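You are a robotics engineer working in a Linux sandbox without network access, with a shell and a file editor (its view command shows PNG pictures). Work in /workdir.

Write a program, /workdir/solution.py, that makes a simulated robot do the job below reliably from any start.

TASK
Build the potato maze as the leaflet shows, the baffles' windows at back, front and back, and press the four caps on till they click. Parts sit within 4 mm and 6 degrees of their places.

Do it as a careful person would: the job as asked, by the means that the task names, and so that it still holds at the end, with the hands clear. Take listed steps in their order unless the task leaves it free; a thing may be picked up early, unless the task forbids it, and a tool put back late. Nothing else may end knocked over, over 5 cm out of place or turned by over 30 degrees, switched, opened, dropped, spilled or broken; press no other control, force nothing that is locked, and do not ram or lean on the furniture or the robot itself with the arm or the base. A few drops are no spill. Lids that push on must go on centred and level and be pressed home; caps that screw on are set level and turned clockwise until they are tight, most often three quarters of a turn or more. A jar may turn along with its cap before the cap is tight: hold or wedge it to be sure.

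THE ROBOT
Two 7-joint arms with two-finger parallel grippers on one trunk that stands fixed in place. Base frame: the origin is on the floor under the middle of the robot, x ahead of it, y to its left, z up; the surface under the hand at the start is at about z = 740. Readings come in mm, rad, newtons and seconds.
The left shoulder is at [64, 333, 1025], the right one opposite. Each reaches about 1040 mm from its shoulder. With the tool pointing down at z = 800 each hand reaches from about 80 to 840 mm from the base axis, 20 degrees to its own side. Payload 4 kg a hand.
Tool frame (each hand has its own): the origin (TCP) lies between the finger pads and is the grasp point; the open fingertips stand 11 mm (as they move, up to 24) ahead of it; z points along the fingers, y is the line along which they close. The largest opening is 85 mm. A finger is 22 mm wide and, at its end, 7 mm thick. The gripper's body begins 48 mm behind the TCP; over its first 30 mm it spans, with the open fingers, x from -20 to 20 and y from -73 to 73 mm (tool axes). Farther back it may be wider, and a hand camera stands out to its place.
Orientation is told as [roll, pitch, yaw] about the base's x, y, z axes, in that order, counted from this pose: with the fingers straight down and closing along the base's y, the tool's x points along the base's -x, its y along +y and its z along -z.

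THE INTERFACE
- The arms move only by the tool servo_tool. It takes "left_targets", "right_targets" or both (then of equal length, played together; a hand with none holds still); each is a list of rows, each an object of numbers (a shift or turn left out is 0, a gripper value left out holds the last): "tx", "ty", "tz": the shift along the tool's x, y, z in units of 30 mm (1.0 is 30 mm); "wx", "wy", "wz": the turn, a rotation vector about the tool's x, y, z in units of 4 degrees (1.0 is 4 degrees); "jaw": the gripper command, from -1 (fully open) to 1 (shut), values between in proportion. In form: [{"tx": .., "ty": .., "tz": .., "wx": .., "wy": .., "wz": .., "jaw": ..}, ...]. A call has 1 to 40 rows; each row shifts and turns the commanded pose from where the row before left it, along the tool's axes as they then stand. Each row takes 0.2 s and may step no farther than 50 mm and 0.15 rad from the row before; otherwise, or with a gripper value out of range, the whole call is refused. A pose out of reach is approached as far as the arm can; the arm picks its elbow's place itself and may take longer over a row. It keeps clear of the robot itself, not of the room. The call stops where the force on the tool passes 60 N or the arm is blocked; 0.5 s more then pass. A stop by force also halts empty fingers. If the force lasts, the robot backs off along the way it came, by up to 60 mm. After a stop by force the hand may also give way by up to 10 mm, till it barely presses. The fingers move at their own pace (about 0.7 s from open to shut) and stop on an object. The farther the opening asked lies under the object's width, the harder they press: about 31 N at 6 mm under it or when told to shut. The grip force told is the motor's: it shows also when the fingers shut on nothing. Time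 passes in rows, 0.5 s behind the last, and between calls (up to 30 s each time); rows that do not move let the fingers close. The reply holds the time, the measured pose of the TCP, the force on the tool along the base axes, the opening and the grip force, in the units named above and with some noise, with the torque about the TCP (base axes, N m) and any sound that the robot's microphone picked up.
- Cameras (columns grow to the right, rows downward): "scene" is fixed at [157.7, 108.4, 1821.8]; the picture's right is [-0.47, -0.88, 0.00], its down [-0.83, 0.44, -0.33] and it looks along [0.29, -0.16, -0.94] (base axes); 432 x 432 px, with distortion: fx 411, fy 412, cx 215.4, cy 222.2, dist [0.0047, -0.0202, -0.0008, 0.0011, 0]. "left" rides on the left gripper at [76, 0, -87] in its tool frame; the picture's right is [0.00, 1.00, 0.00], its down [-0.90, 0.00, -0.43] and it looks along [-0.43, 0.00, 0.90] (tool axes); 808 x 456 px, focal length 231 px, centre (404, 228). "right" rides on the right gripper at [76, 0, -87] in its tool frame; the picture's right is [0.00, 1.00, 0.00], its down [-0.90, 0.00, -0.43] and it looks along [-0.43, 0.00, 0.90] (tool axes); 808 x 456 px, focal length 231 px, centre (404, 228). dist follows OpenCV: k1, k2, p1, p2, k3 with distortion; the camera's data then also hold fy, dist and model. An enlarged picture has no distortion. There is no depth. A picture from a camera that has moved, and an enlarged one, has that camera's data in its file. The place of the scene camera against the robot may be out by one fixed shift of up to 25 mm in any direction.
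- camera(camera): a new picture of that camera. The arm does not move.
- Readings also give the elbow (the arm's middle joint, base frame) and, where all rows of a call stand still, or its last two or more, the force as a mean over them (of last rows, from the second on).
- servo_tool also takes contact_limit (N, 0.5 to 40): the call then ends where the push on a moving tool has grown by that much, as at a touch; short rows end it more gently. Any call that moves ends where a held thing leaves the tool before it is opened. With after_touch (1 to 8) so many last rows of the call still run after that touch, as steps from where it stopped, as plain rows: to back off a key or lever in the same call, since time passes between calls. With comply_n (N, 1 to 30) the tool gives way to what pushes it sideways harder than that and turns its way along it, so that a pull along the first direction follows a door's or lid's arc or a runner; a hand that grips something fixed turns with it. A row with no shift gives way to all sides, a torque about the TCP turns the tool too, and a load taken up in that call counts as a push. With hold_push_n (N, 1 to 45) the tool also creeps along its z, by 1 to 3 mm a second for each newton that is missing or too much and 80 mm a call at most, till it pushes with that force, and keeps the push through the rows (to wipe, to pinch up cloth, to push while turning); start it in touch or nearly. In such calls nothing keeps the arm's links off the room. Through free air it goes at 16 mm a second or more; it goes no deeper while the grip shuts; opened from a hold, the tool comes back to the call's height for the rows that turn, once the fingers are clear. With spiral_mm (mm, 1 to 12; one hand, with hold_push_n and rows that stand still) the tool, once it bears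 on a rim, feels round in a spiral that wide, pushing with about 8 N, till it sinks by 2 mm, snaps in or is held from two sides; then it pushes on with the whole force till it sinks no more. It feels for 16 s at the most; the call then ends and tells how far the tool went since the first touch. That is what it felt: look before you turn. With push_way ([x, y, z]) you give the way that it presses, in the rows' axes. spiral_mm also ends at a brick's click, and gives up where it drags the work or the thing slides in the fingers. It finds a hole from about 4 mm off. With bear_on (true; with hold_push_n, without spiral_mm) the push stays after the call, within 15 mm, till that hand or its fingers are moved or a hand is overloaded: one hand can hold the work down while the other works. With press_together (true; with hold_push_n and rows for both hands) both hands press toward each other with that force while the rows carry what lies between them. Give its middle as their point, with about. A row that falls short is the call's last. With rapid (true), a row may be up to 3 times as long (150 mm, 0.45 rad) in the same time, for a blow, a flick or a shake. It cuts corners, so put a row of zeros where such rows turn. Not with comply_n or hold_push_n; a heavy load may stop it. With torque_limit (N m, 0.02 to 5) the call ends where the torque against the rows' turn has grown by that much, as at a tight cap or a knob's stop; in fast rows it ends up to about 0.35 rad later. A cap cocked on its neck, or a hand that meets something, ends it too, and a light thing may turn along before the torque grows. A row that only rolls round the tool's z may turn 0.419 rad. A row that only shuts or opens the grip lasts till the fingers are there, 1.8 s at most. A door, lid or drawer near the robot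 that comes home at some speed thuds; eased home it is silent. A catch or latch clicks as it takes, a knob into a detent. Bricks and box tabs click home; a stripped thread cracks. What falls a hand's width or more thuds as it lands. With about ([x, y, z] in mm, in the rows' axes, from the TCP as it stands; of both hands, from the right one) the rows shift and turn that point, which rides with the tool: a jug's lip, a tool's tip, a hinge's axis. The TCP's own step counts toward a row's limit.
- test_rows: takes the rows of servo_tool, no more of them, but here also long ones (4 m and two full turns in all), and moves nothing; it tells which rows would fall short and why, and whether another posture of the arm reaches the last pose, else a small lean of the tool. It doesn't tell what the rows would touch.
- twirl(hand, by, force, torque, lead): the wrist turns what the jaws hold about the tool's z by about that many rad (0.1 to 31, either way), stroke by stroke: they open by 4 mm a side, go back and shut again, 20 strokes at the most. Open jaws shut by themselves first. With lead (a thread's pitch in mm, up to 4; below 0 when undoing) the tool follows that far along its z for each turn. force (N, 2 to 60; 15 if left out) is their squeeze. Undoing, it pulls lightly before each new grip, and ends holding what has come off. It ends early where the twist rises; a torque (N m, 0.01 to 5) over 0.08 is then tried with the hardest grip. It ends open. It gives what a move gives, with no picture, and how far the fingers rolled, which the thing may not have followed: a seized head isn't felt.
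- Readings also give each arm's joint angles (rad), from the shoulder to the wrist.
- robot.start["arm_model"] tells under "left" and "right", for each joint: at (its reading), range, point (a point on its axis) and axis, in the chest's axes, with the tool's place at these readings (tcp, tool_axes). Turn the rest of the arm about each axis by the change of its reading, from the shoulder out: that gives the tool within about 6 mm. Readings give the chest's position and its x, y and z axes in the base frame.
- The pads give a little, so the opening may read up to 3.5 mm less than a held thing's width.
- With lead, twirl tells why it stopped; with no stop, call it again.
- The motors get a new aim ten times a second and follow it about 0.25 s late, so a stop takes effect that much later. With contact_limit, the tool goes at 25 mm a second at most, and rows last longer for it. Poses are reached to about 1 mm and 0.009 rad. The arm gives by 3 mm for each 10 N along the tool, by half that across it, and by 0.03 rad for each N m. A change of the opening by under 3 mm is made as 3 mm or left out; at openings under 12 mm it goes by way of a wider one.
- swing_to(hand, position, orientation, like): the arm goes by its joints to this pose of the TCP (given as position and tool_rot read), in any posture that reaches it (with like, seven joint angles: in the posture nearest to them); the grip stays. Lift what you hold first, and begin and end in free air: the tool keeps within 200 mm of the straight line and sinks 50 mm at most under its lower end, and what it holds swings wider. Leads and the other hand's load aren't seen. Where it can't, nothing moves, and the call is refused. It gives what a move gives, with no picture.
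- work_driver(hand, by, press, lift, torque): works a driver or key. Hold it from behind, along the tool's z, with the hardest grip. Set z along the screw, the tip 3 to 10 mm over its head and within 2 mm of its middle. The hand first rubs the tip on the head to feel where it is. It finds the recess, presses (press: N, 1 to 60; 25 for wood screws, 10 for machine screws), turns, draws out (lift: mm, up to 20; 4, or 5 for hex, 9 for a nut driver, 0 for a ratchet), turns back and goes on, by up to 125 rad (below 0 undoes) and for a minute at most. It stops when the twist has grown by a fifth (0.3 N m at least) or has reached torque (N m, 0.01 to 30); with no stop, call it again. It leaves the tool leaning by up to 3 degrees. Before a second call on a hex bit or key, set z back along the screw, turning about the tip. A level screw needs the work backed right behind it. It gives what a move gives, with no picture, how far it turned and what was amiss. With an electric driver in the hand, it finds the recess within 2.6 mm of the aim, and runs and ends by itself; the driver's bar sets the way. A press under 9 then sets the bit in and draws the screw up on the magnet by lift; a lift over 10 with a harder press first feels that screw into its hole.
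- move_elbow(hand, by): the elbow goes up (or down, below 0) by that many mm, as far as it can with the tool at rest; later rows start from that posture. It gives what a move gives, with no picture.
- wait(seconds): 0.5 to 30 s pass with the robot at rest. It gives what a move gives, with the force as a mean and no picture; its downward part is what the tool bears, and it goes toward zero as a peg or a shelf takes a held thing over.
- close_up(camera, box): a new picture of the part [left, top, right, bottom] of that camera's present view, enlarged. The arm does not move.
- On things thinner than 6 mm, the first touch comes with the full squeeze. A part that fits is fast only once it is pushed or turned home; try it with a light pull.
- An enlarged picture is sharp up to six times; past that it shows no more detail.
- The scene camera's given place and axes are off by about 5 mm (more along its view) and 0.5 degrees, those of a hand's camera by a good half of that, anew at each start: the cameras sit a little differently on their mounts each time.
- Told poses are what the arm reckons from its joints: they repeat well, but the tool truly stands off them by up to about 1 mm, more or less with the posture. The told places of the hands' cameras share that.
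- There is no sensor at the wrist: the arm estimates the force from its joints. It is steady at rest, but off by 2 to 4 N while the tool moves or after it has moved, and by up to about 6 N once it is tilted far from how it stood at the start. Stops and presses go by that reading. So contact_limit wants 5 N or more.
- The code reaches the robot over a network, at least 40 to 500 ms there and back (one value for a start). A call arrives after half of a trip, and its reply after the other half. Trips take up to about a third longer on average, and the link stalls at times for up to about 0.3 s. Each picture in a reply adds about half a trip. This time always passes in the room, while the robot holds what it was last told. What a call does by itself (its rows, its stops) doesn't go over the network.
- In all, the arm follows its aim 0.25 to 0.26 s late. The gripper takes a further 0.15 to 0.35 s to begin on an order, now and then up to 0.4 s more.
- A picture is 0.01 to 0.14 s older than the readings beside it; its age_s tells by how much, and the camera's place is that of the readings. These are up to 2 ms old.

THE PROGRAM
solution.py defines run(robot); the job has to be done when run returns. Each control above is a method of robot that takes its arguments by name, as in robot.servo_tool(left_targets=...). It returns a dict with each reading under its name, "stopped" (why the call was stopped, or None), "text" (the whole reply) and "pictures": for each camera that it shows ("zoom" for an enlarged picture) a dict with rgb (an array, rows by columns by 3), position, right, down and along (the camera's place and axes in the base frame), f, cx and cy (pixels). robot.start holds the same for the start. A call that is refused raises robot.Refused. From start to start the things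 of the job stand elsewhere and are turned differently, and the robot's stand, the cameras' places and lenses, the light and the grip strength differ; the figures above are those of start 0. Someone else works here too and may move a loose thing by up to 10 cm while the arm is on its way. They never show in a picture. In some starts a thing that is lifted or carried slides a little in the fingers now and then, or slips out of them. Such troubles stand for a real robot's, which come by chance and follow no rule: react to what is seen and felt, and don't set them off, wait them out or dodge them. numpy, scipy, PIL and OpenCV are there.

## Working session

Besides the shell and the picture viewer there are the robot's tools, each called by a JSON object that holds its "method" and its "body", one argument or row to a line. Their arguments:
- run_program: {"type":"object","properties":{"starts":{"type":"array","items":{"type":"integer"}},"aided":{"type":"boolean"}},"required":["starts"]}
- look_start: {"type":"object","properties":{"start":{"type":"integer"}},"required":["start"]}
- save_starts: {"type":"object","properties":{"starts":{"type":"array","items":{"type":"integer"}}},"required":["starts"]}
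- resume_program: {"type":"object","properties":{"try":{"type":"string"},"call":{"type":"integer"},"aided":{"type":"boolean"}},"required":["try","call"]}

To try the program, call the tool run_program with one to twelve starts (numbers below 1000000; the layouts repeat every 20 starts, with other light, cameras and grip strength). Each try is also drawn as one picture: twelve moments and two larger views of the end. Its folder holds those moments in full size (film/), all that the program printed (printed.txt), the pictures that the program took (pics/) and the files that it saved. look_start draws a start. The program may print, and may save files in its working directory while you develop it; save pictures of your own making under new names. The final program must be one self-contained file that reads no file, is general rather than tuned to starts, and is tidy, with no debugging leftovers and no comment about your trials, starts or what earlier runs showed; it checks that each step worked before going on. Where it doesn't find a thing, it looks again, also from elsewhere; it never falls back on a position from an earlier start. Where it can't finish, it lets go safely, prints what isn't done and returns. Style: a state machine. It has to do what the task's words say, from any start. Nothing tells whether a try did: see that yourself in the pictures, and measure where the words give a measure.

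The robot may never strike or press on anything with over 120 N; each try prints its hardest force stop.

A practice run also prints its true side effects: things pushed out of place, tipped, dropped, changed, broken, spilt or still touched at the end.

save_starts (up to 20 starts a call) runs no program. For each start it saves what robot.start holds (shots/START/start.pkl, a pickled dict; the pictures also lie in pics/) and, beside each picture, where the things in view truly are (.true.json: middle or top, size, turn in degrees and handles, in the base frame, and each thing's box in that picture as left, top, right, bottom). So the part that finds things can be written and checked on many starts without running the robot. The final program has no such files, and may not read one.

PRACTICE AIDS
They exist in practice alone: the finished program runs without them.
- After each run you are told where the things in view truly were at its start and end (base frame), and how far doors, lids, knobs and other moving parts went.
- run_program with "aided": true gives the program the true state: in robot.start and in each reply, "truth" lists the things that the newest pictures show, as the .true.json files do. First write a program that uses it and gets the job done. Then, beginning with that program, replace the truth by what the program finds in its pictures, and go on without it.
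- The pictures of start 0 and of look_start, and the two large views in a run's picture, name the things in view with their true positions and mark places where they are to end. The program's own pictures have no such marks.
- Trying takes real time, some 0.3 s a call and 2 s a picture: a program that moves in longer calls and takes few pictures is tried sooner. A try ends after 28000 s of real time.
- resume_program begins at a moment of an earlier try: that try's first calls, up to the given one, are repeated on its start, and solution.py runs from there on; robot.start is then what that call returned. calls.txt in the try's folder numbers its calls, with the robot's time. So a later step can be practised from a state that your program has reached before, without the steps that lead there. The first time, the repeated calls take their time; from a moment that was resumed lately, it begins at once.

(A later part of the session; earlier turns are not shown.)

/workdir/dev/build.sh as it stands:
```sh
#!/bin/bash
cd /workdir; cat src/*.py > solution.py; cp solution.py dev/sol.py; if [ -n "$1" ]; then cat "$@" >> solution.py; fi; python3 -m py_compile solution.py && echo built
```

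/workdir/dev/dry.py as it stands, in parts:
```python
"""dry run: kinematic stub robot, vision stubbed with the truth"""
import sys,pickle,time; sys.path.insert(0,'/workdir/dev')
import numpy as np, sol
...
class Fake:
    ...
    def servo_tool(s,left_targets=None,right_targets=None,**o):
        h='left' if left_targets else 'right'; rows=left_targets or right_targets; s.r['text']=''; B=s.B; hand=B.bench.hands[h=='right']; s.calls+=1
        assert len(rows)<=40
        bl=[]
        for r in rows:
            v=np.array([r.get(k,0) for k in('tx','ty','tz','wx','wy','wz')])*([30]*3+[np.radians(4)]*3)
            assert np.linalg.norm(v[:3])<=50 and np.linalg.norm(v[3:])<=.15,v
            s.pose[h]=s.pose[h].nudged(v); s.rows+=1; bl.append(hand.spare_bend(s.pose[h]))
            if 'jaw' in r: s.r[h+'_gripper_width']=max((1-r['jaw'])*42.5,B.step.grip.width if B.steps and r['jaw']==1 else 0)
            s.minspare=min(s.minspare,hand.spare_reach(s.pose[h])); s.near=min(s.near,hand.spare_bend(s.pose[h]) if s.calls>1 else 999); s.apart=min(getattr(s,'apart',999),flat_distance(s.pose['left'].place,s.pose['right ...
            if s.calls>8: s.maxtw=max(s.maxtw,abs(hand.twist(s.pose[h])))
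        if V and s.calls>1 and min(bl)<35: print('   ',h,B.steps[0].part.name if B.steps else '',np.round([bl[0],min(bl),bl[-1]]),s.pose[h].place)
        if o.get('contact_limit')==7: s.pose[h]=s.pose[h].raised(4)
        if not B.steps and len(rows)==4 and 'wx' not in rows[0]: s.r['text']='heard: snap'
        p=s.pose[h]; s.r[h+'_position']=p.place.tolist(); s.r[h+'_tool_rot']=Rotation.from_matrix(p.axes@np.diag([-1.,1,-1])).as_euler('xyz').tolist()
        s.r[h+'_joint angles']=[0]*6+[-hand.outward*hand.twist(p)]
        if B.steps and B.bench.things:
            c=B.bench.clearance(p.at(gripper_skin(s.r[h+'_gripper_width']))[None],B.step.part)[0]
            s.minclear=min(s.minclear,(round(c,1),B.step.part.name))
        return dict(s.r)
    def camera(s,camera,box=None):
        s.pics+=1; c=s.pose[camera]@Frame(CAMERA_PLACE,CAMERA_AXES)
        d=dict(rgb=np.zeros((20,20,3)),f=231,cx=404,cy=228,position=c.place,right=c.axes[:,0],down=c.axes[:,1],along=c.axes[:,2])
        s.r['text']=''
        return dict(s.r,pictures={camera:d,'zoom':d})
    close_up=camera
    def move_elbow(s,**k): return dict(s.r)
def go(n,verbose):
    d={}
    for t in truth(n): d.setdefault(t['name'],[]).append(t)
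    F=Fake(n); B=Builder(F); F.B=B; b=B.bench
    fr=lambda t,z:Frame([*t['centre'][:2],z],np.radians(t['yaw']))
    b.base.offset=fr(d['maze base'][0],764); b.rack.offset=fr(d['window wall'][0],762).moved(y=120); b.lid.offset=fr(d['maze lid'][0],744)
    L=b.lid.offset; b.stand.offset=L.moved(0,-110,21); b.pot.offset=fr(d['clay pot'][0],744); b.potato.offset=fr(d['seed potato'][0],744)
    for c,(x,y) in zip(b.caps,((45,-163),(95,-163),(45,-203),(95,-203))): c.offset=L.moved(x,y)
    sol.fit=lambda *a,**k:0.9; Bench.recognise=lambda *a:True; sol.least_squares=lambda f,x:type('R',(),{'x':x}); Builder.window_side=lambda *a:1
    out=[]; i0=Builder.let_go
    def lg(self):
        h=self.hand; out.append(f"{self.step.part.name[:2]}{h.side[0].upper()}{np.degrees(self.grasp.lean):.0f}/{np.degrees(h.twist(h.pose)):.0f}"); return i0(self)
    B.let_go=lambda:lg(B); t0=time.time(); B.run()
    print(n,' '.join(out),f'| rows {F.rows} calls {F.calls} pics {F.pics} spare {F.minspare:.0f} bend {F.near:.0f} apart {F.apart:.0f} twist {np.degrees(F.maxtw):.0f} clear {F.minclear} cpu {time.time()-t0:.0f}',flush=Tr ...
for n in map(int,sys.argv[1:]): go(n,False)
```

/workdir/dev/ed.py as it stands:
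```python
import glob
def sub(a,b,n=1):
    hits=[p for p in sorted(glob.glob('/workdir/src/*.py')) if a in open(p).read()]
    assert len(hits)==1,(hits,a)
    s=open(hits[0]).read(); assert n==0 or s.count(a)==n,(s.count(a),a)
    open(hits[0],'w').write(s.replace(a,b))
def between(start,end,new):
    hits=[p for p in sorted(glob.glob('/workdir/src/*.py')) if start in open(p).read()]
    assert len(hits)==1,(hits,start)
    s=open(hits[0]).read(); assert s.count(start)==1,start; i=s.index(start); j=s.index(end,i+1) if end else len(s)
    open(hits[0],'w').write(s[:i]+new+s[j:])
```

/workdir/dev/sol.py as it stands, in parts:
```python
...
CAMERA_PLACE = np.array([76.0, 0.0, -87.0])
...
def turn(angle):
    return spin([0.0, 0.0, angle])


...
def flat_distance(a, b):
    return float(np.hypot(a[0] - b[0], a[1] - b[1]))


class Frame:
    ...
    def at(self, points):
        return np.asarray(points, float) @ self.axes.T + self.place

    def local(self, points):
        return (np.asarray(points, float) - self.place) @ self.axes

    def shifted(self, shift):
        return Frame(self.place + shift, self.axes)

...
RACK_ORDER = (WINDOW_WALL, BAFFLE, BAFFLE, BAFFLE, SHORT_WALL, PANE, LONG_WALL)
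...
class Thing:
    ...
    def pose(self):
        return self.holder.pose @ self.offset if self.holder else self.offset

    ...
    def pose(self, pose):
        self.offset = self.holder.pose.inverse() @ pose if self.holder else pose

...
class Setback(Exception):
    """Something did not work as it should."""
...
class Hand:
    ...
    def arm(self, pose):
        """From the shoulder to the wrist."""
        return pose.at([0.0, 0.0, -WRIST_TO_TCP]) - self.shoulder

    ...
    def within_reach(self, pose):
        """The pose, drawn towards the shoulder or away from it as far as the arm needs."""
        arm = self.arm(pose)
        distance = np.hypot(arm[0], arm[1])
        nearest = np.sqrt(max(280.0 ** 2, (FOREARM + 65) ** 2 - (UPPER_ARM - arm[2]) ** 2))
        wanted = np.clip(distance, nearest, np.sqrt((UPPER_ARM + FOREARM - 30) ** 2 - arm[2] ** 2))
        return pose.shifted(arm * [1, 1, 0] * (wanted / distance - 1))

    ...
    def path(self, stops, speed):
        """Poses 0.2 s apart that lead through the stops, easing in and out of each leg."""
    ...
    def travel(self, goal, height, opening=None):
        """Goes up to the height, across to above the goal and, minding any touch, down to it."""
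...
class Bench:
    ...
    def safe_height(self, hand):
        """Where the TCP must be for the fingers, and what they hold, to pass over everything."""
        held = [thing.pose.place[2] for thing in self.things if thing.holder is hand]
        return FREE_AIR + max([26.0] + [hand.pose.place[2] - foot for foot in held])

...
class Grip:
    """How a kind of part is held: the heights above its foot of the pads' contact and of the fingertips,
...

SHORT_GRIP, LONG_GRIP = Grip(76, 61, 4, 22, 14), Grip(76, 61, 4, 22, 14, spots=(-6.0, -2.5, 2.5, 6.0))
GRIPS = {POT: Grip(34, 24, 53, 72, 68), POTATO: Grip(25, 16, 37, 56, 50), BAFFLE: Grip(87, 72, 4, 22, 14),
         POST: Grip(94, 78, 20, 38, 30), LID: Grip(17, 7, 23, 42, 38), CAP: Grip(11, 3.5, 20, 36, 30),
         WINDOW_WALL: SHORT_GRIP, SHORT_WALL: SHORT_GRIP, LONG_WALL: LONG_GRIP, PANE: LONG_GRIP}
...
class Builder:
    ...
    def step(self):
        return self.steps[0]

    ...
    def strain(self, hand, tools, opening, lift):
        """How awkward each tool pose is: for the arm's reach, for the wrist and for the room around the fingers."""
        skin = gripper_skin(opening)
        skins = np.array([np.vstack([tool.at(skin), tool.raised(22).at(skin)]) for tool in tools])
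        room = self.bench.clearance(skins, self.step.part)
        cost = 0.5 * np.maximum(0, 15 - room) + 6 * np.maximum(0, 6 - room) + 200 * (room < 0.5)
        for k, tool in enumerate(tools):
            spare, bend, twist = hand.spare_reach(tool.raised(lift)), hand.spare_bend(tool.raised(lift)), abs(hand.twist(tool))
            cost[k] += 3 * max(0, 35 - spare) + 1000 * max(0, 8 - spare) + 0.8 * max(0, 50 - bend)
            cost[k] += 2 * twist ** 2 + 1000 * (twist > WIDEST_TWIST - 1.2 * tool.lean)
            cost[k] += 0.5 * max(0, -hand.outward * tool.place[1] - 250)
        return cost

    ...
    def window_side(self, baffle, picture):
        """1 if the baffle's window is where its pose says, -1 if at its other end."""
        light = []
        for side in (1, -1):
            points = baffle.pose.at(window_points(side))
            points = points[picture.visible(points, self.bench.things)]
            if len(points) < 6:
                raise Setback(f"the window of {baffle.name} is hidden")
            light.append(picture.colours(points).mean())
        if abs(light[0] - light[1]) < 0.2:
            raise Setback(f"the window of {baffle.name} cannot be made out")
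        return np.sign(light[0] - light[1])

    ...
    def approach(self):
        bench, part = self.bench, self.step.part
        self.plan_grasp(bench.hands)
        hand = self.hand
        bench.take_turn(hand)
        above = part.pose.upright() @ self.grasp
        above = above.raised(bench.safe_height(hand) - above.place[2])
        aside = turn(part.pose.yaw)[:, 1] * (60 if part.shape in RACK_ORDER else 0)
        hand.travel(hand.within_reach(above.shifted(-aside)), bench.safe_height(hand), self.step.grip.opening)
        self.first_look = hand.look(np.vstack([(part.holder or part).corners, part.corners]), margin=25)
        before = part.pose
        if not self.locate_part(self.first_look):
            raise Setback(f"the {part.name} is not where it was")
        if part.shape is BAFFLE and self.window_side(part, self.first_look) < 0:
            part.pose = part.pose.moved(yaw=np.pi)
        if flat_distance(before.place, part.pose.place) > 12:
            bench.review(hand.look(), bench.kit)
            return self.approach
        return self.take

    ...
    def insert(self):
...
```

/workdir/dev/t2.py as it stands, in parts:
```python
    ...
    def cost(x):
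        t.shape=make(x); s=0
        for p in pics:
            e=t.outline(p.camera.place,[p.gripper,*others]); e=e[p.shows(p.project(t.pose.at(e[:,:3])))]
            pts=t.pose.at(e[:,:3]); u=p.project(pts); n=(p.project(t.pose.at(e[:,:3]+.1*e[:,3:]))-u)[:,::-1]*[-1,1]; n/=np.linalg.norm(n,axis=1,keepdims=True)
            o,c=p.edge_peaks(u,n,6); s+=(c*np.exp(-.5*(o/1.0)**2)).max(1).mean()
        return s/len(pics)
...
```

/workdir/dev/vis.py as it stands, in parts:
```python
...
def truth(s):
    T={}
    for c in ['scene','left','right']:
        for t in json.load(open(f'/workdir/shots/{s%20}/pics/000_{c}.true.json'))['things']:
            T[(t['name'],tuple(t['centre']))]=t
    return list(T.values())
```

```bash
cd /workdir && grep -n "SETBACK" -B14 -A3 runs/015_start23/log.txt | cut -c1-230 | head -60; tail -3 runs/017_start47/truth.jsonl | cut -c1-1500
```

```text
21-  #4 t16 l 11r  p[527.5  65.  999.8] F[ 0.4  0.1 -1.9] w85.1 q[ 0.52  0.58  0.01  1.22 -0.01  1.35  1.07] ey221  
22-  #6 t19 l 12r  p[401.8  37.  926. ] F[ 1.2  0.1 -0.4] w85.1 q[ 0.89  0.46  0.27  1.69 -0.14  1.01 -0.2 ] ey188  
23-  #8 t22 l 11r  p[467.2 -70.2 960.6] F[ 0.   0.8 -0.9] w85.1 q[ 1.03  0.72  0.53  1.16 -0.35  1.35 -1.26] ey93  
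24-    fit base [3, 5, 7, 9] s3.0 -> 0.90 d[-3.51  3.48  0.  ][0.   0.   0.02] TRUTH d[0.  0.3 0. ] dyaw 0.2 tilt 0 [-3.19  0.58 -5.17  0.94 -4.36 -0.59]
25-    fit base [3, 5, 7, 9] s1.0 -> 0.87 d[-0.1   0.04  0.  ][0.   0.   0.01] TRUTH d[0.  0.2 0. ] dyaw 0.2 tilt 0 [-3.23  0.62 -5.39  0.84 -4.37 -0.5 ]
26-  #10 t27 l 19r  p[ 280.2  552.1 1024.8] F[ 0.4 -1.3  0.9] w85.1 q[ 0.36  0.04  1.23  1.92 -0.05  1.21  0.88] ey330  
27-  #11 t32 r 18r  p[ 671.  -316.2  941.6] F[-1.9  1.5  1.5] w85.1 q[ 2.71 -1.04  1.92  1.01  0.95  1.58  1.58] ey-468  
28-  #13 t35 r 11r  p[ 525.3 -293.7 1000.8] F[-0.1  1.8 -0.2] w85.1 q[ 2.51 -0.64  1.97  1.51  0.59  1.38  0.4 ] ey-466  
29-  #15 t38 r 12r  p[ 553.3 -278.7  925. ] F[-0.6  1.2  0.9] w85.1 q[ 2.75 -0.65  2.39  1.53  0.47  1.15 -0.69] ey-411  
30-  #17 t41 r 11r  p[ 531.2 -260.5  959.7] F[0.2 0.8 4.5] w85.1 q[ 2.76 -0.56  2.38  1.55  0.41  1.19 -1.8 ] ey-396  
31-    fit lid [12, 14, 16, 18] s3.0 -> 0.58 d[0.37 0.35 0.  ][ 0.    0.   -0.92] TRUTH d[-0.1 14.4  0.5] dyaw -0.1 tilt 0 [ 0.23 -1.93  2.04  2.89 -2.17 -0.24]
32-    fit lid [12, 14, 16, 18] s1.0 -> 0.58 d[-0.01  0.01  0.  ][ 0.    0.   -0.02] TRUTH d[-0.1 14.4  0.5] dyaw -0.1 tilt 0 [ 0.29 -1.94  2.12  3.03 -2.41 -0.19]
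33-  #19 t42 r 2r  p[ 543.  -224.5 1000.5] F[-3.8  1.4  1.3] w85.1 q[ 2.85 -0.57  2.35  1.41  0.41  1.33 -1.84] ey-379  
34-    fit lid [20] s3.0 -> 0.77 d[-3.63  0.79  1.33][0.03 0.06 0.02] TRUTH d[-0.5 10.7  1.8] dyaw -0.1 tilt 0 
35:!! SETBACK the right camera's views of the lid do not agree
36-== recover pot #20 t42 real43
37-== survey pot #20 t42 real43
38-== calibrate pot #20 t42 real43
39-  #21 t44 r 7r  p[ 591.1 -234.4  939.7] F[0.4 0.6 3.5] w85.1 q[ 2.9  -0.72  2.43  1.34  0.47  1.25 -2.42] ey-380  
40-  #23 t47 r 11r  p[ 628.9 -211.2 1000. ] F[-2.3  2.8  1.8] w85.1 q[ 2.92 -0.84  2.16  1.02  0.67  1.56 -1.4 ] ey-384  
41-  #25 t50 r 12r  p[ 554.6 -316.9  924.2] F[0.  2.6 3.4] w85.1 q[ 2.47 -0.9   1.85  1.55  0.87  1.37 -0.34] ey-521  
42-  #27 t53 r 11r  p[ 674.4 -352.7  959. ] F[-1.2  1.3  2.4] w85.1 q[ 2.66 -1.11  1.74  0.94  1.1   1.71  1.01] ey-492  
43-    fit lid [22, 24, 26, 28] s3.0 -> 0.60 d[ 3.43 -0.62  0.  ][ 0.    0.   -0.08] TRUTH d[-0.2 14.2  1.8] dyaw -0.2 tilt 0 [ 0.06 -1.19  1.14  3.13 -2.68  0.83]
44-    fit lid [22, 24, 26, 28] s1.0 -> 0.61 d[ 0.04 -0.    0.  ][ 0.    0.   -0.01] TRUTH d[-0.2 14.2  1.8] dyaw -0.2 tilt 0 [ 0.11 -1.16  1.17  3.28 -2.92  0.97]
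45-  #29 t59 r 24r  p[ 543.1 -223.   999.5] F[-1.3 -0.5  2.3] w85.1 q[ 2.79 -0.62  2.2   1.41  0.5   1.36 -1.92] ey-399  
46-    fit lid [30] s3.0 -> 0.78 d[-3.76  0.92  0.92][0.   0.06 0.03] TRUTH d[-0.8 10.4  1.4] dyaw -0.1 tilt 0 
47:!! SETBACK the right camera's views of the lid do not agree
48-== recover pot #30 t59 real57
49-== survey pot #30 t59 real57
50-== calibrate pot #30 t59 real57
51-  #31 t61 r 7r  p[ 590.3 -233.9  939.5] F[-1.6  0.5  2.4] w85.1 q[ 2.88 -0.73  2.4   1.34  0.49  1.26 -2.44] ey-385  
52-  #33 t64 r 11r  p[ 628.5 -211.8  999.7] F[-1.2  0.8  3.6] w85.1 q[ 2.91 -0.85  2.15  1.03  0.67  1.56 -1.4 ] ey-385  
53-  #35 t67 r 12r  p[ 553.7 -316.5  925.2] F[0.7 1.1 3.4] w85.1 q[ 2.47 -0.9   1.84  1.56  0.88  1.37 -0.35] ey-523  
54-  #37 t70 r 11r  p[ 674.  -351.9  960.3] F[-2.  -0.2  2.1] w85.1 q[ 2.66 -1.11  1.73  0.94  1.1   1.72  1.01] ey-492  
55-    fit lid [32, 34, 36, 38] s3.0 -> 0.61 d[ 3.73 -0.9   0.  ][0.   0.   0.06] TRUTH d[-0.3 14.2  1.4] dyaw -0.1 tilt 0 [ 0.04 -1.79  1.08  1.66 -1.59 -0.75]
56-    fit lid [32, 34, 36, 38] s1.0 -> 0.61 d[ 0.04 -0.01  0.  ][-0.  0. -0.] TRUTH d[-0.3 14.2  1.4] dyaw -0.1 tilt 0 [ 0.07 -1.8   1.08  1.69 -1.72 -0.78]
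57-  #39 t76 r 24r  p[ 543.5 -223.3  999.6] F[ 0.4 -2.5  2.2] w85.1 q[ 2.77 -0.63  2.17  1.4   0.52  1.38 -1.93] ey-405  
58-    fit lid [40] s3.0 -> 0.79 d[-4.18  0.78  1.45][ 0.02  0.07 -0.04] TRUTH d[-0.6 10.   2. ] dyaw -0.1 tilt 0 
59:!! SETBACK the right camera's views of the lid do not agree
60-== recover pot #40 t76 real72
61-== survey pot #40 t76 real72
62-== calibrate pot #40 t76 real72
63-  #41 t78 r 7r  p[ 590.8 -235.   940.6] F[-1.7  1.4  0.9] w85.1 q[ 2.88 -0.73  2.39  1.34  0.49  1.27 -2.44] ey-387  
64-  #43 t81 r 11r  p[ 628.6 -211.7  999.9] F[-1.3 -0.2  2.4] w85.1 q[ 2.91 -0.85  2.13  1.03  0.69  1.57 -1.41] ey-388  
65-  #45 t84 r 12r  p[ 553.9 -316.8  924.7] F[0.  0.6 2.6] w85.1 q[ 2.47 -0.91  1.83  1.55  0.89  1.38 -0.36] ey-524  
66-  #47 t87 r 11r  p[ 673.8 -352.6  959.3] F[-1.6  2.5  1.7] w85.1 q[ 2.65 -1.11  1.72  0.94  1.11  1.72  1.  ] ey-494  
67-    fit lid [42, 44, 46, 48] s3.0 -> 0.64 d[-2.95 -0.98  0.  ][0.  0.  0.1] TRUTH d[0.7 7.2 2. ] dyaw -0.0 tilt 0 [-0.18 -1.02  1.15  4.43 -1.37 -1.2 ]
68-    fit lid [42, 44, 46, 48] s1.0 -> 0.64 d[-0.06 -0.    0.  ][0.   0.   0.01] TRUTH d[0.7 7.1 2. ] dyaw -0.0 tilt 0 [-0.15 -0.97  1.24  4.68 -1.4  -1.34]
69-  #49 t93 r 24r  p[ 544.7 -231.3 1000.6] F[-0.2  0.3  2.7] w85.1 q[ 2.75 -0.63  2.16  1.41  0.52  1.37 -1.92] ey-410  
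70-    fit lid [50] s3.0 -> 0.92 d[-5.35  0.78 -0.19][-0.02  0.06 -0.13] TRUTH d[0.5 1.7 0.3] dyaw -0.1 tilt 0 
71:!! SETBACK the right camera's views of the lid do not agree
72-== recover pot #50 t93 real86
73-== survey pot #50 t93 real86
74-== calibrate pot #50 t93 real86
--
162-    fit potato [96] s4.0 -> 0.61 d[2.01 0.16 2.59][-0.01  0.02 -0.  ] TRUTH d[1.4 0.8 2.9] dyaw 0.0 tilt 0 
163-    fit base [96] s0.5 -> 0.79 d[-0.12 -0.44  0.02][0.   0.   0.03] TRUTH d[ 1.6 -0.3 -0.1] dyaw 0.1 tilt 0 
164-  #97 t176 r 1r {'contact_limit': 8} p[478.1 -47.  837. ] F[ 0.1 -1.8  1.3] w37.4 q[ 3.04 -1.22  1.68  1.62  1.22  1.46 -0.34] ey-357  
165-  #98 t178 r 10r {'contact_limit': 7} p[478.8 -46.5 823.1] F[-0.8 -0.7  4. ] w37.4 q[ 3.04 -1.24  1.69  1.62  1.24  1.45 -0.35] ey-357 stopped in row 10 (right hand): the force on the tool change 
166-== let_go potato #98 t178 real168
[433, [{"name": "maze base", "centre": [454.0, 59.0, 752.0], "size": [244.0, 134.0, 24.0], "yaw": -14.0, "tilt": 0, "foot_top_z": [740.0, 764.0]}, {"name": "window wall", "centre": [556.0, 34.0, 808.0], "size": [88.0, 4.0, 89.0], "yaw": 77.0, "tilt": 0, "foot_top_z": [764.0, 853.0]}, {"name": "black baffle", "centre": [440.0, 62.0, 801.0], "size": [90.0, 4.0, 102.0], "yaw": 76.0, "tilt": 4, "foot_top_z": [750.0, 852.0]}, {"name": "black baffle", "centre": [474.0, 55.0, 801.0], "size": [90.0, 4.0, 102.0], "yaw": -104.0, "tilt": 4, "foot_top_z": [750.0, 852.0]}, {"name": "black baffle", "centre": [517.0, 44.0, 801.0], "size": [90.0, 4.0, 102.0], "yaw": 76.0, "tilt": 0, "foot_top_z": [750.0, 852.0]}, {"name": "short wall", "centre": [352.0, 83.0, 808.0], "size": [88.0, 4.0, 89.0], "yaw": 76.0, "tilt": 0, "foot_top_z": [764.0, 853.0]}, {"name": "clear pane", "centre": [444.0, 11.0, 809.0], "size": [198.0, 4.0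, 89.0], "yaw": 166.0, "tilt": 0, "foot_top_z": [764.0, 853.0]}, {"name": "long wall", "centre": [467.0, 108.0, 809.0], "size": [198.0, 4.0, 89.0], "yaw": 166.0, "tilt": 0, "foot_top_z": [764.0, 853.0]}, {"name": "corner post", "centre": [364.0, 133.0, 809.0], "size": [20.0, 20.0, 124.0], "yaw": 166.0, "tilt": 0, "foot_top_z": [747.0, 871.0]}, {"name": "corner post", "centre": [568.0, 83.0, 809.0], "size": [20.0, 20.0, 124.0], "yaw": -104.0, "tilt": 0, "foot_top_z": [747.0, 871.0]}, {"name": "corner post", "centre": [545.0, -14.0, 809.0], "size": [20.0, 20.0, 124.0], "yaw": -
[445, [{"name": "maze base", "centre": [454.0, 59.0, 752.0], "size": [244.0, 134.0, 24.0], "yaw": -14.0, "tilt": 0, "foot_top_z": [740.0, 764.0]}, {"name": "window wall", "centre": [556.0, 34.0, 808.0], "size": [88.0, 4.0, 89.0], "yaw": 76.0, "tilt": 0, "foot_top_z": [764.0, 853.0]}, {"name": "black baffle", "centre": [440.0, 62.0, 801.0], "size": [90.0, 4.0, 102.0], "yaw": 76.0, "tilt": 4, "foot_top_z": [750.0, 852.0]}, {"name": "black baffle", "centre": [474.0, 55.0, 801.0], "size": [90.0, 4.0, 102.0], "yaw": -104.0, "tilt": 4, "foot_top_z": [750.0, 852.0]}, {"name": "black baffle", "centre": [517.0, 44.0, 801.0], "size": [90.0, 4.0, 102.0], "yaw": 76.0, "tilt": 0, "foot_top_z": [750.0, 852.0]}, {"name": "short wall", "centre": [352.0, 83.0, 808.0], "size": [88.0, 4.0, 89.0], "yaw": 76.0, "tilt": 0, "foot_top_z": [764.0, 853.0]}, {"name": "clear pane", "centre": [444.0, 11.0, 809.0], "size": [198.0, 4.0, 89.0], "yaw": 166.0, "tilt": 0, "foot_top_z": [764.0, 853.0]}, {"name": "long wall", "centre": [467.0, 108.0, 809.0], "size": [198.0, 4.0, 89.0], "yaw": 166.0, "tilt": 0, "foot_top_z": [764.0, 853.0]}, {"name": "corner post", "centre": [364.0, 133.0, 809.0], "size": [20.0, 20.0, 124.0], "yaw": 166.0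, "tilt": 0, "foot_top_z": [747.0, 871.0]}, {"name": "corner post", "centre": [568.0, 83.0, 809.0], "size": [20.0, 20.0, 124.0], "yaw": -104.0, "tilt": 0, "foot_top_z": [747.0, 871.0]}, {"name": "corner post", "centre": [545.0, -14.0, 809.0], "size": [20.0, 20.0, 124.0], "yaw": -
[460, [{"name": "maze base", "centre": [454.0, 59.0, 752.0], "size": [244.0, 134.0, 24.0], "yaw": -14.0, "tilt": 0, "foot_top_z": [740.0, 764.0]}, {"name": "window wall", "centre": [557.0, 35.0, 808.0], "size": [88.0, 4.0, 89.0], "yaw": 77.0, "tilt": 0, "foot_top_z": [764.0, 853.0]}, {"name": "black baffle", "centre": [440.0, 62.0, 801.0], "size": [90.0, 4.0, 102.0], "yaw": 76.0, "tilt": 4, "foot_top_z": [750.0, 852.0]}, {"name": "black baffle", "centre": [474.0, 55.0, 801.0], "size": [90.0, 4.0, 102.0], "yaw": -104.0, "tilt": 4, "foot_top_z": [750.0, 852.0]}, {"name": "black baffle", "centre": [517.0, 44.0, 801.0], "size": [90.0, 4.0, 102.0], "yaw": 76.0, "tilt": 0, "foot_top_z": [750.0, 852.0]}, {"name": "short wall", "centre": [352.0, 84.0, 808.0], "size": [88.0, 4.0, 89.0], "yaw": 76.0, "tilt": 0, "foot_top_z": [764.0, 853.0]}, {"name": "clear pane", "centre": [444.0, 10.0, 809.0], "size": [198.0, 4.0, 89.0], "yaw": 167.0, "tilt": 0, "foot_top_z": [764.0, 853.0]}, {"name": "long wall", "centre": [467.0, 108.0, 809.0], "size": [198.0, 4.0, 89.0], "yaw": 166.0, "tilt": 0, "foot_top_z": [764.0, 853.0]}, {"name": "corner post", "centre": [364.0, 133.0, 809.0], "size": [20.0, 20.0, 124.0], "yaw": 166.0, "tilt": 0, "foot_top_z": [747.0, 871.0]}, {"name": "corner post", "centre": [568.0, 83.0, 809.0], "size": [20.0, 20.0, 124.0], "yaw": -104.0, "tilt": 0, "foot_top_z": [747.0, 871.0]}, {"name": "corner post", "centre": [545.0, -14.0, 809.0], "size": [20.0, 20.0, 124.0], "yaw": -
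```

```bash
cd /workdir && cat > dev/final.py <<'EOF'
"""errors of the parts against their places, from the last truth of an aided run"""
import sys,json,numpy as np
N={'black baffle':[(-18,0,37),(23,0,37),(64,0,37)],'corner post':[(-105,50,45),(105,50,45),(105,-50,45),(-105,-50,45)],'window wall':[(105,0,44.5)],'short wall':[(-105,0,44.5)],
   'long wall':[(0,50,44.5)],'clear pane':[(0,-50,44.5)],'maze lid':[(0,0,104.5)],'post cap':[(-105,50,103.5),(105,50,103.5),(105,-50,103.5),(-105,-50,103.5)],'clay pot':[(-60.6,0,12.5)],'seed potato':[(-60.6,0,48)]}
for R in sys.argv[1:]:
    T=[json.loads(l) for l in open(R+'/truth.jsonl')]
    if not T: continue
    last={}
    for n,th in T:
        b=[t for t in th if t['name']=='maze base']
        if not b: continue
        b=b[0]; a=np.radians(b['yaw']); M=np.array([[np.cos(a),np.sin(a),0],[-np.sin(a),np.cos(a),0],[0,0,1]])
        for t in th:
            if t['name'] in N:
                p=M@(np.array(t['centre'])-[*b['centre'][:2],764]); d=[p-np.array(q) for q in N[t['name']]]; k=int(np.argmin([np.linalg.norm(x) for x in d]))
                if np.linalg.norm(d[k])<8: last.setdefault((t['name'],k),[]).append((n,d[k],t['tilt'],(t['yaw']-b['yaw']+180)%360-180))
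    out=[]
    for k in range(3):
        v=last.get(('black baffle',k))
        if v: out.append(f"b{k+1}: dx {np.mean([x[1][0] for x in v[-12:]]):+.1f} yaw {v[-1][3]:.0f} tilts {''.join(str(min(9,x[2])) for x in v[:8])}..{v[-1][2]}")
    worst=max(((np.linalg.norm(np.mean([x[1] for x in v[-6:]],0)),k) for k,v in last.items() if k[0]!='black baffle'))
    print(R[5:],' | '.join(out),f'| n {len(last)} worst other {worst[0]:.1f} {worst[1]}')
EOF
python3 dev/final.py runs/017_*
```

```text
017_start41 b1: dx -3.0 yaw 90 tilts 44444444..4 | b2: dx +2.0 yaw -90 tilts 11111111..1 | b3: dx -2.0 yaw 90 tilts 33333333..3 | n 15 worst other 1.5 ('maze lid', 0)
017_start44 b1: dx -3.2 yaw 90 tilts 33333333..4 | b2: dx +2.2 yaw -90 tilts 22222222..2 | b3: dx -3.3 yaw 90 tilts 33333344..4 | n 15 worst other 1.9 ('window wall', 0)
017_start45 b1: dx -0.4 yaw 90 tilts 00000000..0 | b2: dx -0.3 yaw -90 tilts 00000000..0 | b3: dx +2.6 yaw 90 tilts 44444444..4 | n 15 worst other 1.9 ('short wall', 0)
017_start47 b1: dx +3.7 yaw 90 tilts 44444444..4 | b2: dx -2.6 yaw -90 tilts 00000044..4 | b3: dx +0.8 yaw 90 tilts 00000000..0 | n 15 worst other 2.2 ('clear pane', 0)
017_start49 b1: dx +2.8 yaw 90 tilts 22222222..4 | b2: dx +3.7 yaw -90 tilts 44444444..4 | b3: dx -2.4 yaw 90 tilts 33333333..4 | n 15 worst other 1.2 ('post cap', 0)
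017_start50 b1: dx +2.2 yaw 90 tilts 44444444..4 | b2: dx +2.7 yaw 90 tilts 44444444..4 | b3: dx +2.5 yaw 90 tilts 44444444..4 | n 15 worst other 3.0 ('window wall', 0)
017_start51 b1: dx -3.0 yaw 90 tilts 00000044..4 | b2: dx +3.4 yaw -90 tilts 00000044..4 | b3: dx -2.7 yaw 90 tilts 33333333..4 | n 15 worst other 2.4 ('seed potato', 0)
017_start53 b1: dx -1.9 yaw 90 tilts 22222222..3 | b2: dx -2.8 yaw -90 tilts 33333333..4 | b3: dx -3.0 yaw 90 tilts 33333333..4 | n 15 worst other 1.8 ('short wall', 0)
017_start54 b1: dx -0.1 yaw 90 tilts 00000000..0 | b2: dx +0.1 yaw -90 tilts 00000000..0 | b3: dx +1.2 yaw 90 tilts 22222222..2 | n 15 worst other 2.1 ('seed potato', 0)
017_start56 b1: dx -3.5 yaw 90 tilts 44444444..4 | b2: dx +3.0 yaw -90 tilts 33333333..3 | b3: dx -0.3 yaw 90 tilts 00000000..0 | n 15 worst other 1.8 ('short wall', 0)
017_start57 b1: dx +1.7 yaw 90 tilts 11111111..1 | b2: dx +1.8 yaw -90 tilts 22222222..2 | b3: dx +0.4 yaw 90 tilts 00000000..0 | n 15 worst other 1.3 ('short wall', 0)
017_start58 b1: dx -2.4 yaw 90 tilts 44444444..4 | b2: dx -0.4 yaw -90 tilts 00000000..0 | b3: dx -2.4 yaw 90 tilts 00000044..4 | n 15 worst other 1.7 ('short wall', 0)
```

```bash
cd /workdir && cat > /tmp/e5.py <<'EOF'
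import sys; sys.path.insert(0,'/workdir/dev')
from ed import *
# deeper grips
sub("SHORT_GRIP, LONG_GRIP = Grip(76, 61, 4, 22, 14), Grip(76, 61, 4, 22, 14, spots=(-6.0, -2.5, 2.5, 6.0))",
    "SHORT_GRIP, LONG_GRIP = Grip(66, 51, 4, 22, 14), Grip(66, 51, 4, 22, 14, spots=(-6.0, -2.5, 2.5, 6.0))")
sub("BAFFLE: Grip(87, 72, 4, 22, 14)","BAFFLE: Grip(79, 64, 4, 22, 14)")
sub("POST: Grip(94, 78, 20, 38, 30)","POST: Grip(80, 64, 20, 38, 30)")
# least arm length
sub("""            cost[k] += 2 * twist ** 2""","""            cramp = max(0, 275 - np.linalg.norm(hand.arm(tool)))
            cost[k] += 2 * cramp + 1000 * max(0, cramp - 25)
            cost[k] += 2 * twist ** 2""")
# baffle window
sub("""        aside = turn(part.pose.yaw)[:, 1] * (60 if part.shape in RACK_ORDER else 0)
        hand.travel(hand.within_reach(above.shifted(-aside)), bench.safe_height(hand), self.step.grip.opening)
""","""        aside = turn(part.pose.yaw)[:, 1] * (60 + 15 * self.setbacks) * (part.shape in RACK_ORDER)
        views = [hand.within_reach(above.shifted(side * aside)) for side in (-1, 1)]
        view = max(views, key=lambda tool: min(45.0, abs(part.pose.local(tool.at(CAMERA_PLACE))[1])))
        hand.travel(view, bench.safe_height(hand), self.step.grip.opening)
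""")
sub("""        light = []
        for side in (1, -1):""","""        if abs(baffle.pose.local(picture.camera.place)[1]) < 20:
            raise Setback(f"{baffle.name} is seen edge-on")
        light = []
        for side in (1, -1):""")
EOF
python3 /tmp/e5.py && dev/build.sh dev/log.py && sed -i 's/s.minspare=min(s.minspare,hand.spare_reach(s.pose\[h\]));/s.minspare=min(s.minspare,hand.spare_reach(s.pose[h])); s.short=min(getattr(s,"short",999),np.linalg.norm(hand.arm(s.pose[h])));/; s/spare {F.minspare:.0f}/spare {F.minspare:.0f} short {F.short:.0f}/' dev/dry.py && nproc && (for k in 0 1 2 3; do python3 dev/dry.py $(seq $k 4 19) > /tmp/dry$k.txt 2>&1 & done; wait; cat /tmp/dry?.txt | grep -v "maze is built" | sort -n | sed 's/ | /\n      /')
```

```text
built
2
                                           ~~~~~^^
                                           ~~~~~^^
                                           ~~~~~^^
                                           ~~~~~^^
                                    ~~^^^^^^^^^
                                    ~~^^^^^^^^^
                                    ~~^^^^^^^^^
                                    ~~^^^^^^^^^
                   ^^^^^^^^^^^^^^^^^^^^^^^^^^^^^^^^^^^^^^^^^^^^^^^^^^^^^^^^^^^^^^^^^^
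                   ^^^^^^^^^^^^^^^^^^^^^^^^^^^^^^^^^^^^^^^^^^^^^^^^^^^^^^^^^^^^^^^^^^
                   ^^^^^^^^^^^^^^^^^^^^^^^^^^^^^^^^^^^^^^^^^^^^^^^^^^^^^^^^^^^^^^^^^^
                   ^^^^^^^^^^^^^^^^^^^^^^^^^^^^^^^^^^^^^^^^^^^^^^^^^^^^^^^^^^^^^^^^^^
                   orientation=self.reading("tool_rot").tolist(), like=like.tolist())
                   orientation=self.reading("tool_rot").tolist(), like=like.tolist())
                   orientation=self.reading("tool_rot").tolist(), like=like.tolist())
                   orientation=self.reading("tool_rot").tolist(), like=like.tolist())
            ~~~~~~~^^^^^^^^^^^^^^^^^^
            ~~~~~~~^^^^^^^^^^^^^^^^^^
            ~~~~~~~^^^^^^^^^^^^^^^^^^
            ~~~~~~~^^^^^^^^^^^^^^^^^^
    B.let_go=lambda:lg(B); t0=time.time(); B.run()
    B.let_go=lambda:lg(B); t0=time.time(); B.run()
    B.let_go=lambda:lg(B); t0=time.time(); B.run()
    B.let_go=lambda:lg(B); t0=time.time(); B.run()
    for n in map(int,sys.argv[1:]): go(n,False)
    for n in map(int,sys.argv[1:]): go(n,False)
    for n in map(int,sys.argv[1:]): go(n,False)
    for n in map(int,sys.argv[1:]): go(n,False)
    hand.travel(rest, self.safe_height(hand))
    hand.travel(rest, self.safe_height(hand))
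    hand.travel(rest, self.safe_height(hand))
    hand.travel(rest, self.safe_height(hand))
    reply = getattr(self.robot, tool)(**arguments)
    reply = getattr(self.robot, tool)(**arguments)
    reply = getattr(self.robot, tool)(**arguments)
    reply = getattr(self.robot, tool)(**arguments)
    self.bench.calibrate(hand, thing)
    self.bench.calibrate(hand, thing)
    self.bench.calibrate(hand, thing)
    self.bench.calibrate(hand, thing)
    self.link.call("swing_to", hand=self.side, position=self.reading("position").tolist(),
    self.link.call("swing_to", hand=self.side, position=self.reading("position").tolist(),
    self.link.call("swing_to", hand=self.side, position=self.reading("position").tolist(),
    self.link.call("swing_to", hand=self.side, position=self.reading("position").tolist(),
    self.park(other)
    self.park(other)
    self.park(other)
    self.park(other)
    self.straighten()
    self.straighten()
    self.straighten()
    self.straighten()
    self.take_turn(hand)
    self.take_turn(hand)
    self.take_turn(hand)
    self.take_turn(hand)
    state = state()
    state = state()
    state = state()
    state = state()
    ~~~~~~~~~^^^^^^^
    ~~~~~~~~~^^^^^^^
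    ~~~~~~~~~^^^^^^^
    ~~~~~~~~~^^^^^^^
    ~~~~~~~~~~~^^^^^^^^^^^^^^^^^^^^^^^^^^^^^^
    ~~~~~~~~~~~^^^^^^^^^^^^^^^^^^^^^^^^^^^^^^
    ~~~~~~~~~~~^^^^^^^^^^^^^^^^^^^^^^^^^^^^^^
    ~~~~~~~~~~~^^^^^^^^^^^^^^^^^^^^^^^^^^^^^^
    ~~~~~~~~~~~~~~^^^^^^
    ~~~~~~~~~~~~~~^^^^^^
    ~~~~~~~~~~~~~~^^^^^^
    ~~~~~~~~~~~~~~^^^^^^
    ~~~~~~~~~~~~~~^^^^^^^^^^^^^^^^^^^^^^^^^^^^^^^^^^^^^^^^^^^^^^^^^^^^^^^^^^^^^^^^^^^^^^^^
    ~~~~~~~~~~~~~~^^^^^^^^^^^^^^^^^^^^^^^^^^^^^^^^^^^^^^^^^^^^^^^^^^^^^^^^^^^^^^^^^^^^^^^^
    ~~~~~~~~~~~~~~^^^^^^^^^^^^^^^^^^^^^^^^^^^^^^^^^^^^^^^^^^^^^^^^^^^^^^^^^^^^^^^^^^^^^^^^
    ~~~~~~~~~~~~~~^^^^^^^^^^^^^^^^^^^^^^^^^^^^^^^^^^^^^^^^^^^^^^^^^^^^^^^^^^^^^^^^^^^^^^^^
    ~~~~~~~~~~~~~~~^^
    ~~~~~~~~~~~~~~~^^
    ~~~~~~~~~~~~~~~^^
    ~~~~~~~~~~~~~~~^^
    ~~~~~~~~~~~~~~~~~~~~^^^^^^^^^^^^^
    ~~~~~~~~~~~~~~~~~~~~^^^^^^^^^^^^^
    ~~~~~~~~~~~~~~~~~~~~^^^^^^^^^^^^^
    ~~~~~~~~~~~~~~~~~~~~^^^^^^^^^^^^^
  File "/workdir/dev/dry.py", line 52, in go
  File "/workdir/dev/dry.py", line 52, in go
  File "/workdir/dev/dry.py", line 52, in go
  File "/workdir/dev/dry.py", line 52, in go
  File "/workdir/dev/dry.py", line 54, in <module>
  File "/workdir/dev/dry.py", line 54, in <module>
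  File "/workdir/dev/dry.py", line 54, in <module>
  File "/workdir/dev/dry.py", line 54, in <module>
  File "/workdir/dev/sol.py", line 1067, in calibrate
  File "/workdir/dev/sol.py", line 1067, in calibrate
  File "/workdir/dev/sol.py", line 1067, in calibrate
  File "/workdir/dev/sol.py", line 1067, in calibrate
  File "/workdir/dev/sol.py", line 506, in call
  File "/workdir/dev/sol.py", line 506, in call
  File "/workdir/dev/sol.py", line 506, in call
  File "/workdir/dev/sol.py", line 506, in call
  File "/workdir/dev/sol.py", line 572, in straighten
  File "/workdir/dev/sol.py", line 572, in straighten
  File "/workdir/dev/sol.py", line 572, in straighten
  File "/workdir/dev/sol.py", line 572, in straighten
  File "/workdir/dev/sol.py", line 661, in travel
  File "/workdir/dev/sol.py", line 661, in travel
  File "/workdir/dev/sol.py", line 661, in travel
  File "/workdir/dev/sol.py", line 661, in travel
  File "/workdir/dev/sol.py", line 774, in take_turn
  File "/workdir/dev/sol.py", line 774, in take_turn
  File "/workdir/dev/sol.py", line 774, in take_turn
  File "/workdir/dev/sol.py", line 774, in take_turn
  File "/workdir/dev/sol.py", line 782, in park
  File "/workdir/dev/sol.py", line 782, in park
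  File "/workdir/dev/sol.py", line 782, in park
  File "/workdir/dev/sol.py", line 782, in park
  File "/workdir/dev/sol.py", line 808, in calibrate
  File "/workdir/dev/sol.py", line 808, in calibrate
  File "/workdir/dev/sol.py", line 808, in calibrate
  File "/workdir/dev/sol.py", line 808, in calibrate
  File "/workdir/dev/sol.py", line 927, in run
  File "/workdir/dev/sol.py", line 927, in run
  File "/workdir/dev/sol.py", line 927, in run
  File "/workdir/dev/sol.py", line 927, in run
0 poR0/27 poR0/27 baL0/-27 baL0/-23 baL0/-18 poR0/79 poR0/-18 poR0/-33 poR0/-111 wiL0/-14 shL0/-35 loL0/67 clL0/63 liR0/70 caR0/79 caR0/12 caR0/-33 caR0/-81
      rows 1782 calls 296 pics 120 spare 30 short 307 bend 8 apart 385 twist 119 clear (np.float64(0.0), 'baffle 1') cpu 7
AttributeError: 'Fake' object has no attribute 'swing_to'
AttributeError: 'Fake' object has no attribute 'swing_to'
AttributeError: 'Fake' object has no attribute 'swing_to'
AttributeError: 'Fake' object has no attribute 'swing_to'
Traceback (most recent call last):
Traceback (most recent call last):
Traceback (most recent call last):
Traceback (most recent call last):
2 poR0/-34 poR0/-34 baL0/93 baL0/-87 baL0/93 poR0/-84 poR0/115 poR0/119 poR0/7 wiL0/-88 shL0/-86 loL0/-3 clL0/8 liR0/17 caR0/-54 caR0/70 caR12/81 caR12/-44
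      rows 1793 calls 298 pics 120 spare 30 short 295 bend -3 apart 414 twist 129 clear (np.float64(0.0), 'baffle 1') cpu 7
4 poR0/-23 poR0/-23 baL0/-55 baL0/-58 baL0/-60 poR0/-45 poL12/27 poR12/-29 poR0/-37 wiL0/-62 shL0/-49 loL0/28 clL0/38 liR0/55 caR0/-45 caR22/49 caR12/53 caR0/-7
      rows 1862 calls 298 pics 120 spare 30 short 289 bend 34 apart 384 twist 118 clear (np.float64(0.0), 'baffle 1') cpu 7
6 poR0/40 poR0/40 baL0/-77 baL0/-76 baL0/-74 poR0/32 poR0/-82 poR0/-83 poR0/27 wiL0/-73 shL0/-79 loL0/19 clL0/8 liR0/19 caR0/62 caR0/-37 caR0/-68 caR0/72
      rows 1789 calls 296 pics 120 spare 80 short 320 bend -7 apart 422 twist 118 clear (np.float64(1.1), 'baffle 1') cpu 7
8 poR0/-20 poR0/-20 baL0/-60 baL0/-63 baL0/-65 poR0/-57 poR12/-46 poR0/-36 poR0/-51 wiL0/-66 shL0/-55 loL0/23 clL0/33 liR0/44 caR0/-42 caR12/68 caR0/69 caR0/-21
      rows 1803 calls 298 pics 120 spare 30 short 358 bend 20 apart 412 twist 118 clear (np.float64(0.0), 'baffle 1') cpu 7
12 poR0/34 poR0/34 baL0/46 baL0/43 baL0/39 poR0/66 poR0/-133 poR12/58 poR0/70 wiL0/35 shL0/52 loL0/-41 clL0/-49 liR0/-32 caR0/21 caR0/-58 caR0/-82 caR0/55
      rows 1798 calls 297 pics 120 spare 30 short 330 bend 37 apart 373 twist 135 clear (np.float64(0.0), 'baffle 1') cpu 7
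```

```bash
cd /workdir && python3 - <<'EOF'
s=open('dev/dry.py').read()
s=s.replace("    def move_elbow(s,**k): return dict(s.r)","    def move_elbow(s,**k): return dict(s.r)\n    swing_to=move_elbow")
s=s.replace("s.minclear=min(s.minclear,(round(c,1),B.step.part.name))","k=B.step.part.name[:2]+('t' if flat_distance(p.place,B.bench.base.pose.place)>150 else 's'); s.mc=getattr(s,'mc',{}); s.mc[k]=min(s.mc.get(k,99),round(float(c),1))")
s=s.replace("clear {F.minclear} cpu {time.time()-t0:.0f}","clear {\" \".join(f\"{k}{v}\" for k,v in F.mc.items() if v<7)}")
s=s.replace("rows {F.rows} calls {F.calls} pics {F.pics} ","")
open('dev/dry.py','w').write(s)
EOF
cat > dev/dryall.sh <<'EOF'
#!/bin/bash
cd /workdir; for k in 0 1; do python3 dev/dry.py $(seq $k 2 19) > /tmp/dry$k.txt 2>&1 & done; wait
if grep -q Traceback /tmp/dry[01].txt; then tail -12 /tmp/dry0.txt; else cat /tmp/dry[01].txt | grep -v "maze is built" | sort -n | if [ -n "$1" ]; then cat; else sed -E 's/^([0-9]+) .* \| /\1 /'; fi; fi
EOF
chmod +x dev/dryall.sh; dev/dryall.sh
```

```text
0 spare 30 short 307 bend 8 apart 385 twist 119 clear pos5.0 bat2.2 bas0.0 wis3.6 sht2.2 shs0.0 lot2.2 los5.4 cls5.4 cat6.6 cas4.5
1 spare 29 short 322 bend 37 apart 402 twist 114 clear pos5.0 bat2.2 bas0.0 wis3.6 sht2.2 shs0.0 lot2.2 los5.4 cls5.4 cas4.5
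2 spare 30 short 295 bend -3 apart 414 twist 129 clear pos5.0 bat2.2 bas0.0 wis3.6 sht2.2 shs0.0 lot2.2 los5.4 cls5.4 cat6.0 cas4.5
3 spare 47 short 358 bend 20 apart 422 twist 127 clear pos5.0 bat2.2 bas0.0 wis3.6 sht2.2 shs0.0 lot2.2 los5.4 cls5.4 cat6.6 cas4.5
4 spare 30 short 289 bend 34 apart 384 twist 118 clear pos5.0 bat2.2 bas0.0 wis3.6 sht2.2 shs0.0 lot2.2 los5.4 cls5.4 cat6.0 cas4.5
5 spare 65 short 288 bend 3 apart 413 twist 128 clear pos5.0 bat2.2 bas0.0 wis3.6 sht2.2 shs0.1 lot2.2 los5.4 cls5.4 cat6.0 cas4.5
6 spare 80 short 320 bend -7 apart 422 twist 118 clear pos5.0 bat2.2 bas1.1 wis3.6 sht2.2 shs2.9 lot2.2 los5.4 cls5.4 cat6.6 cas4.5
7 spare 30 short 299 bend 3 apart 421 twist 135 clear pos5.0 bat2.2 bas0.0 wis3.6 sht2.2 shs0.0 lot2.2 los5.4 cls5.4 cat6.0 cas4.5
8 spare 30 short 358 bend 20 apart 412 twist 118 clear pot6.5 pos5.0 bat2.2 bas0.0 wis3.6 sht2.2 shs0.0 lot2.2 los5.4 cls5.4 cat6.0 cas4.5
9 spare 43 short 294 bend 12 apart 250 twist 123 clear pos5.0 bat2.2 bas0.0 wis3.6 sht2.2 shs0.0 lot2.2 los5.4 cls5.4 cat6.6 cas4.5
10 spare 30 short 265 bend -7 apart 304 twist 136 clear pos5.0 bat2.2 bas0.0 wis2.5 sht0.7 shs0.8 lot2.2 los5.4 cls5.4 cat6.0 cas4.5
11 spare 30 short 368 bend 27 apart 450 twist 119 clear pot6.3 pos5.0 bat2.2 bas0.0 wis3.6 sht2.2 shs0.0 lot2.2 los5.4 cls5.4 cat6.6 cas4.5
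12 spare 30 short 330 bend 37 apart 373 twist 135 clear pos5.0 bat2.2 bas0.0 wis3.6 sht2.2 shs0.0 lot2.2 los5.4 cls5.4 cat6.0 cas4.5
13 spare 35 short 296 bend 9 apart 397 twist 118 clear pot6.2 pos5.0 bat2.2 bas0.0 wis3.6 sht2.2 shs0.0 lot2.2 los5.4 cls5.4 cat6.0 cas4.5
14 spare 30 short 348 bend 46 apart 324 twist 118 clear pot6.8 pos5.0 bat2.2 bas0.0 wis3.6 sht2.2 shs0.0 lot2.2 los5.4 cls5.4 cat6.6 cas4.5
15 spare 30 short 301 bend 19 apart 390 twist 118 clear pos5.0 bat2.2 bas0.0 wis3.6 sht2.2 shs0.0 lot2.2 los5.4 cls5.4 cat6.0 cas4.5
16 spare 30 short 362 bend 40 apart 442 twist 119 clear pot6.9 pos5.0 bat2.2 bas0.0 wis3.6 sht2.2 shs0.0 lot2.2 los5.4 cls5.4 cat6.0 cas4.5
17 spare 31 short 299 bend 34 apart 349 twist 117 clear pos5.0 bat2.2 bas0.0 wis3.6 sht0.7 shs0.8 lot2.2 los5.4 cls5.4 cas4.5
18 spare 16 short 277 bend 4 apart 267 twist 127 clear pos5.0 bat2.2 bas0.0 wis3.6 sht2.2 shs0.0 lot2.2 los5.4 cls5.4 cat6.0 cas4.5
19 spare 14 short 336 bend 35 apart 405 twist 118 clear pot6.9 pos5.0 bat2.2 bas0.0 wis3.6 sht0.7 shs0.8 lot2.2 los5.4 cls5.4 cat6.6 cas4.5
```

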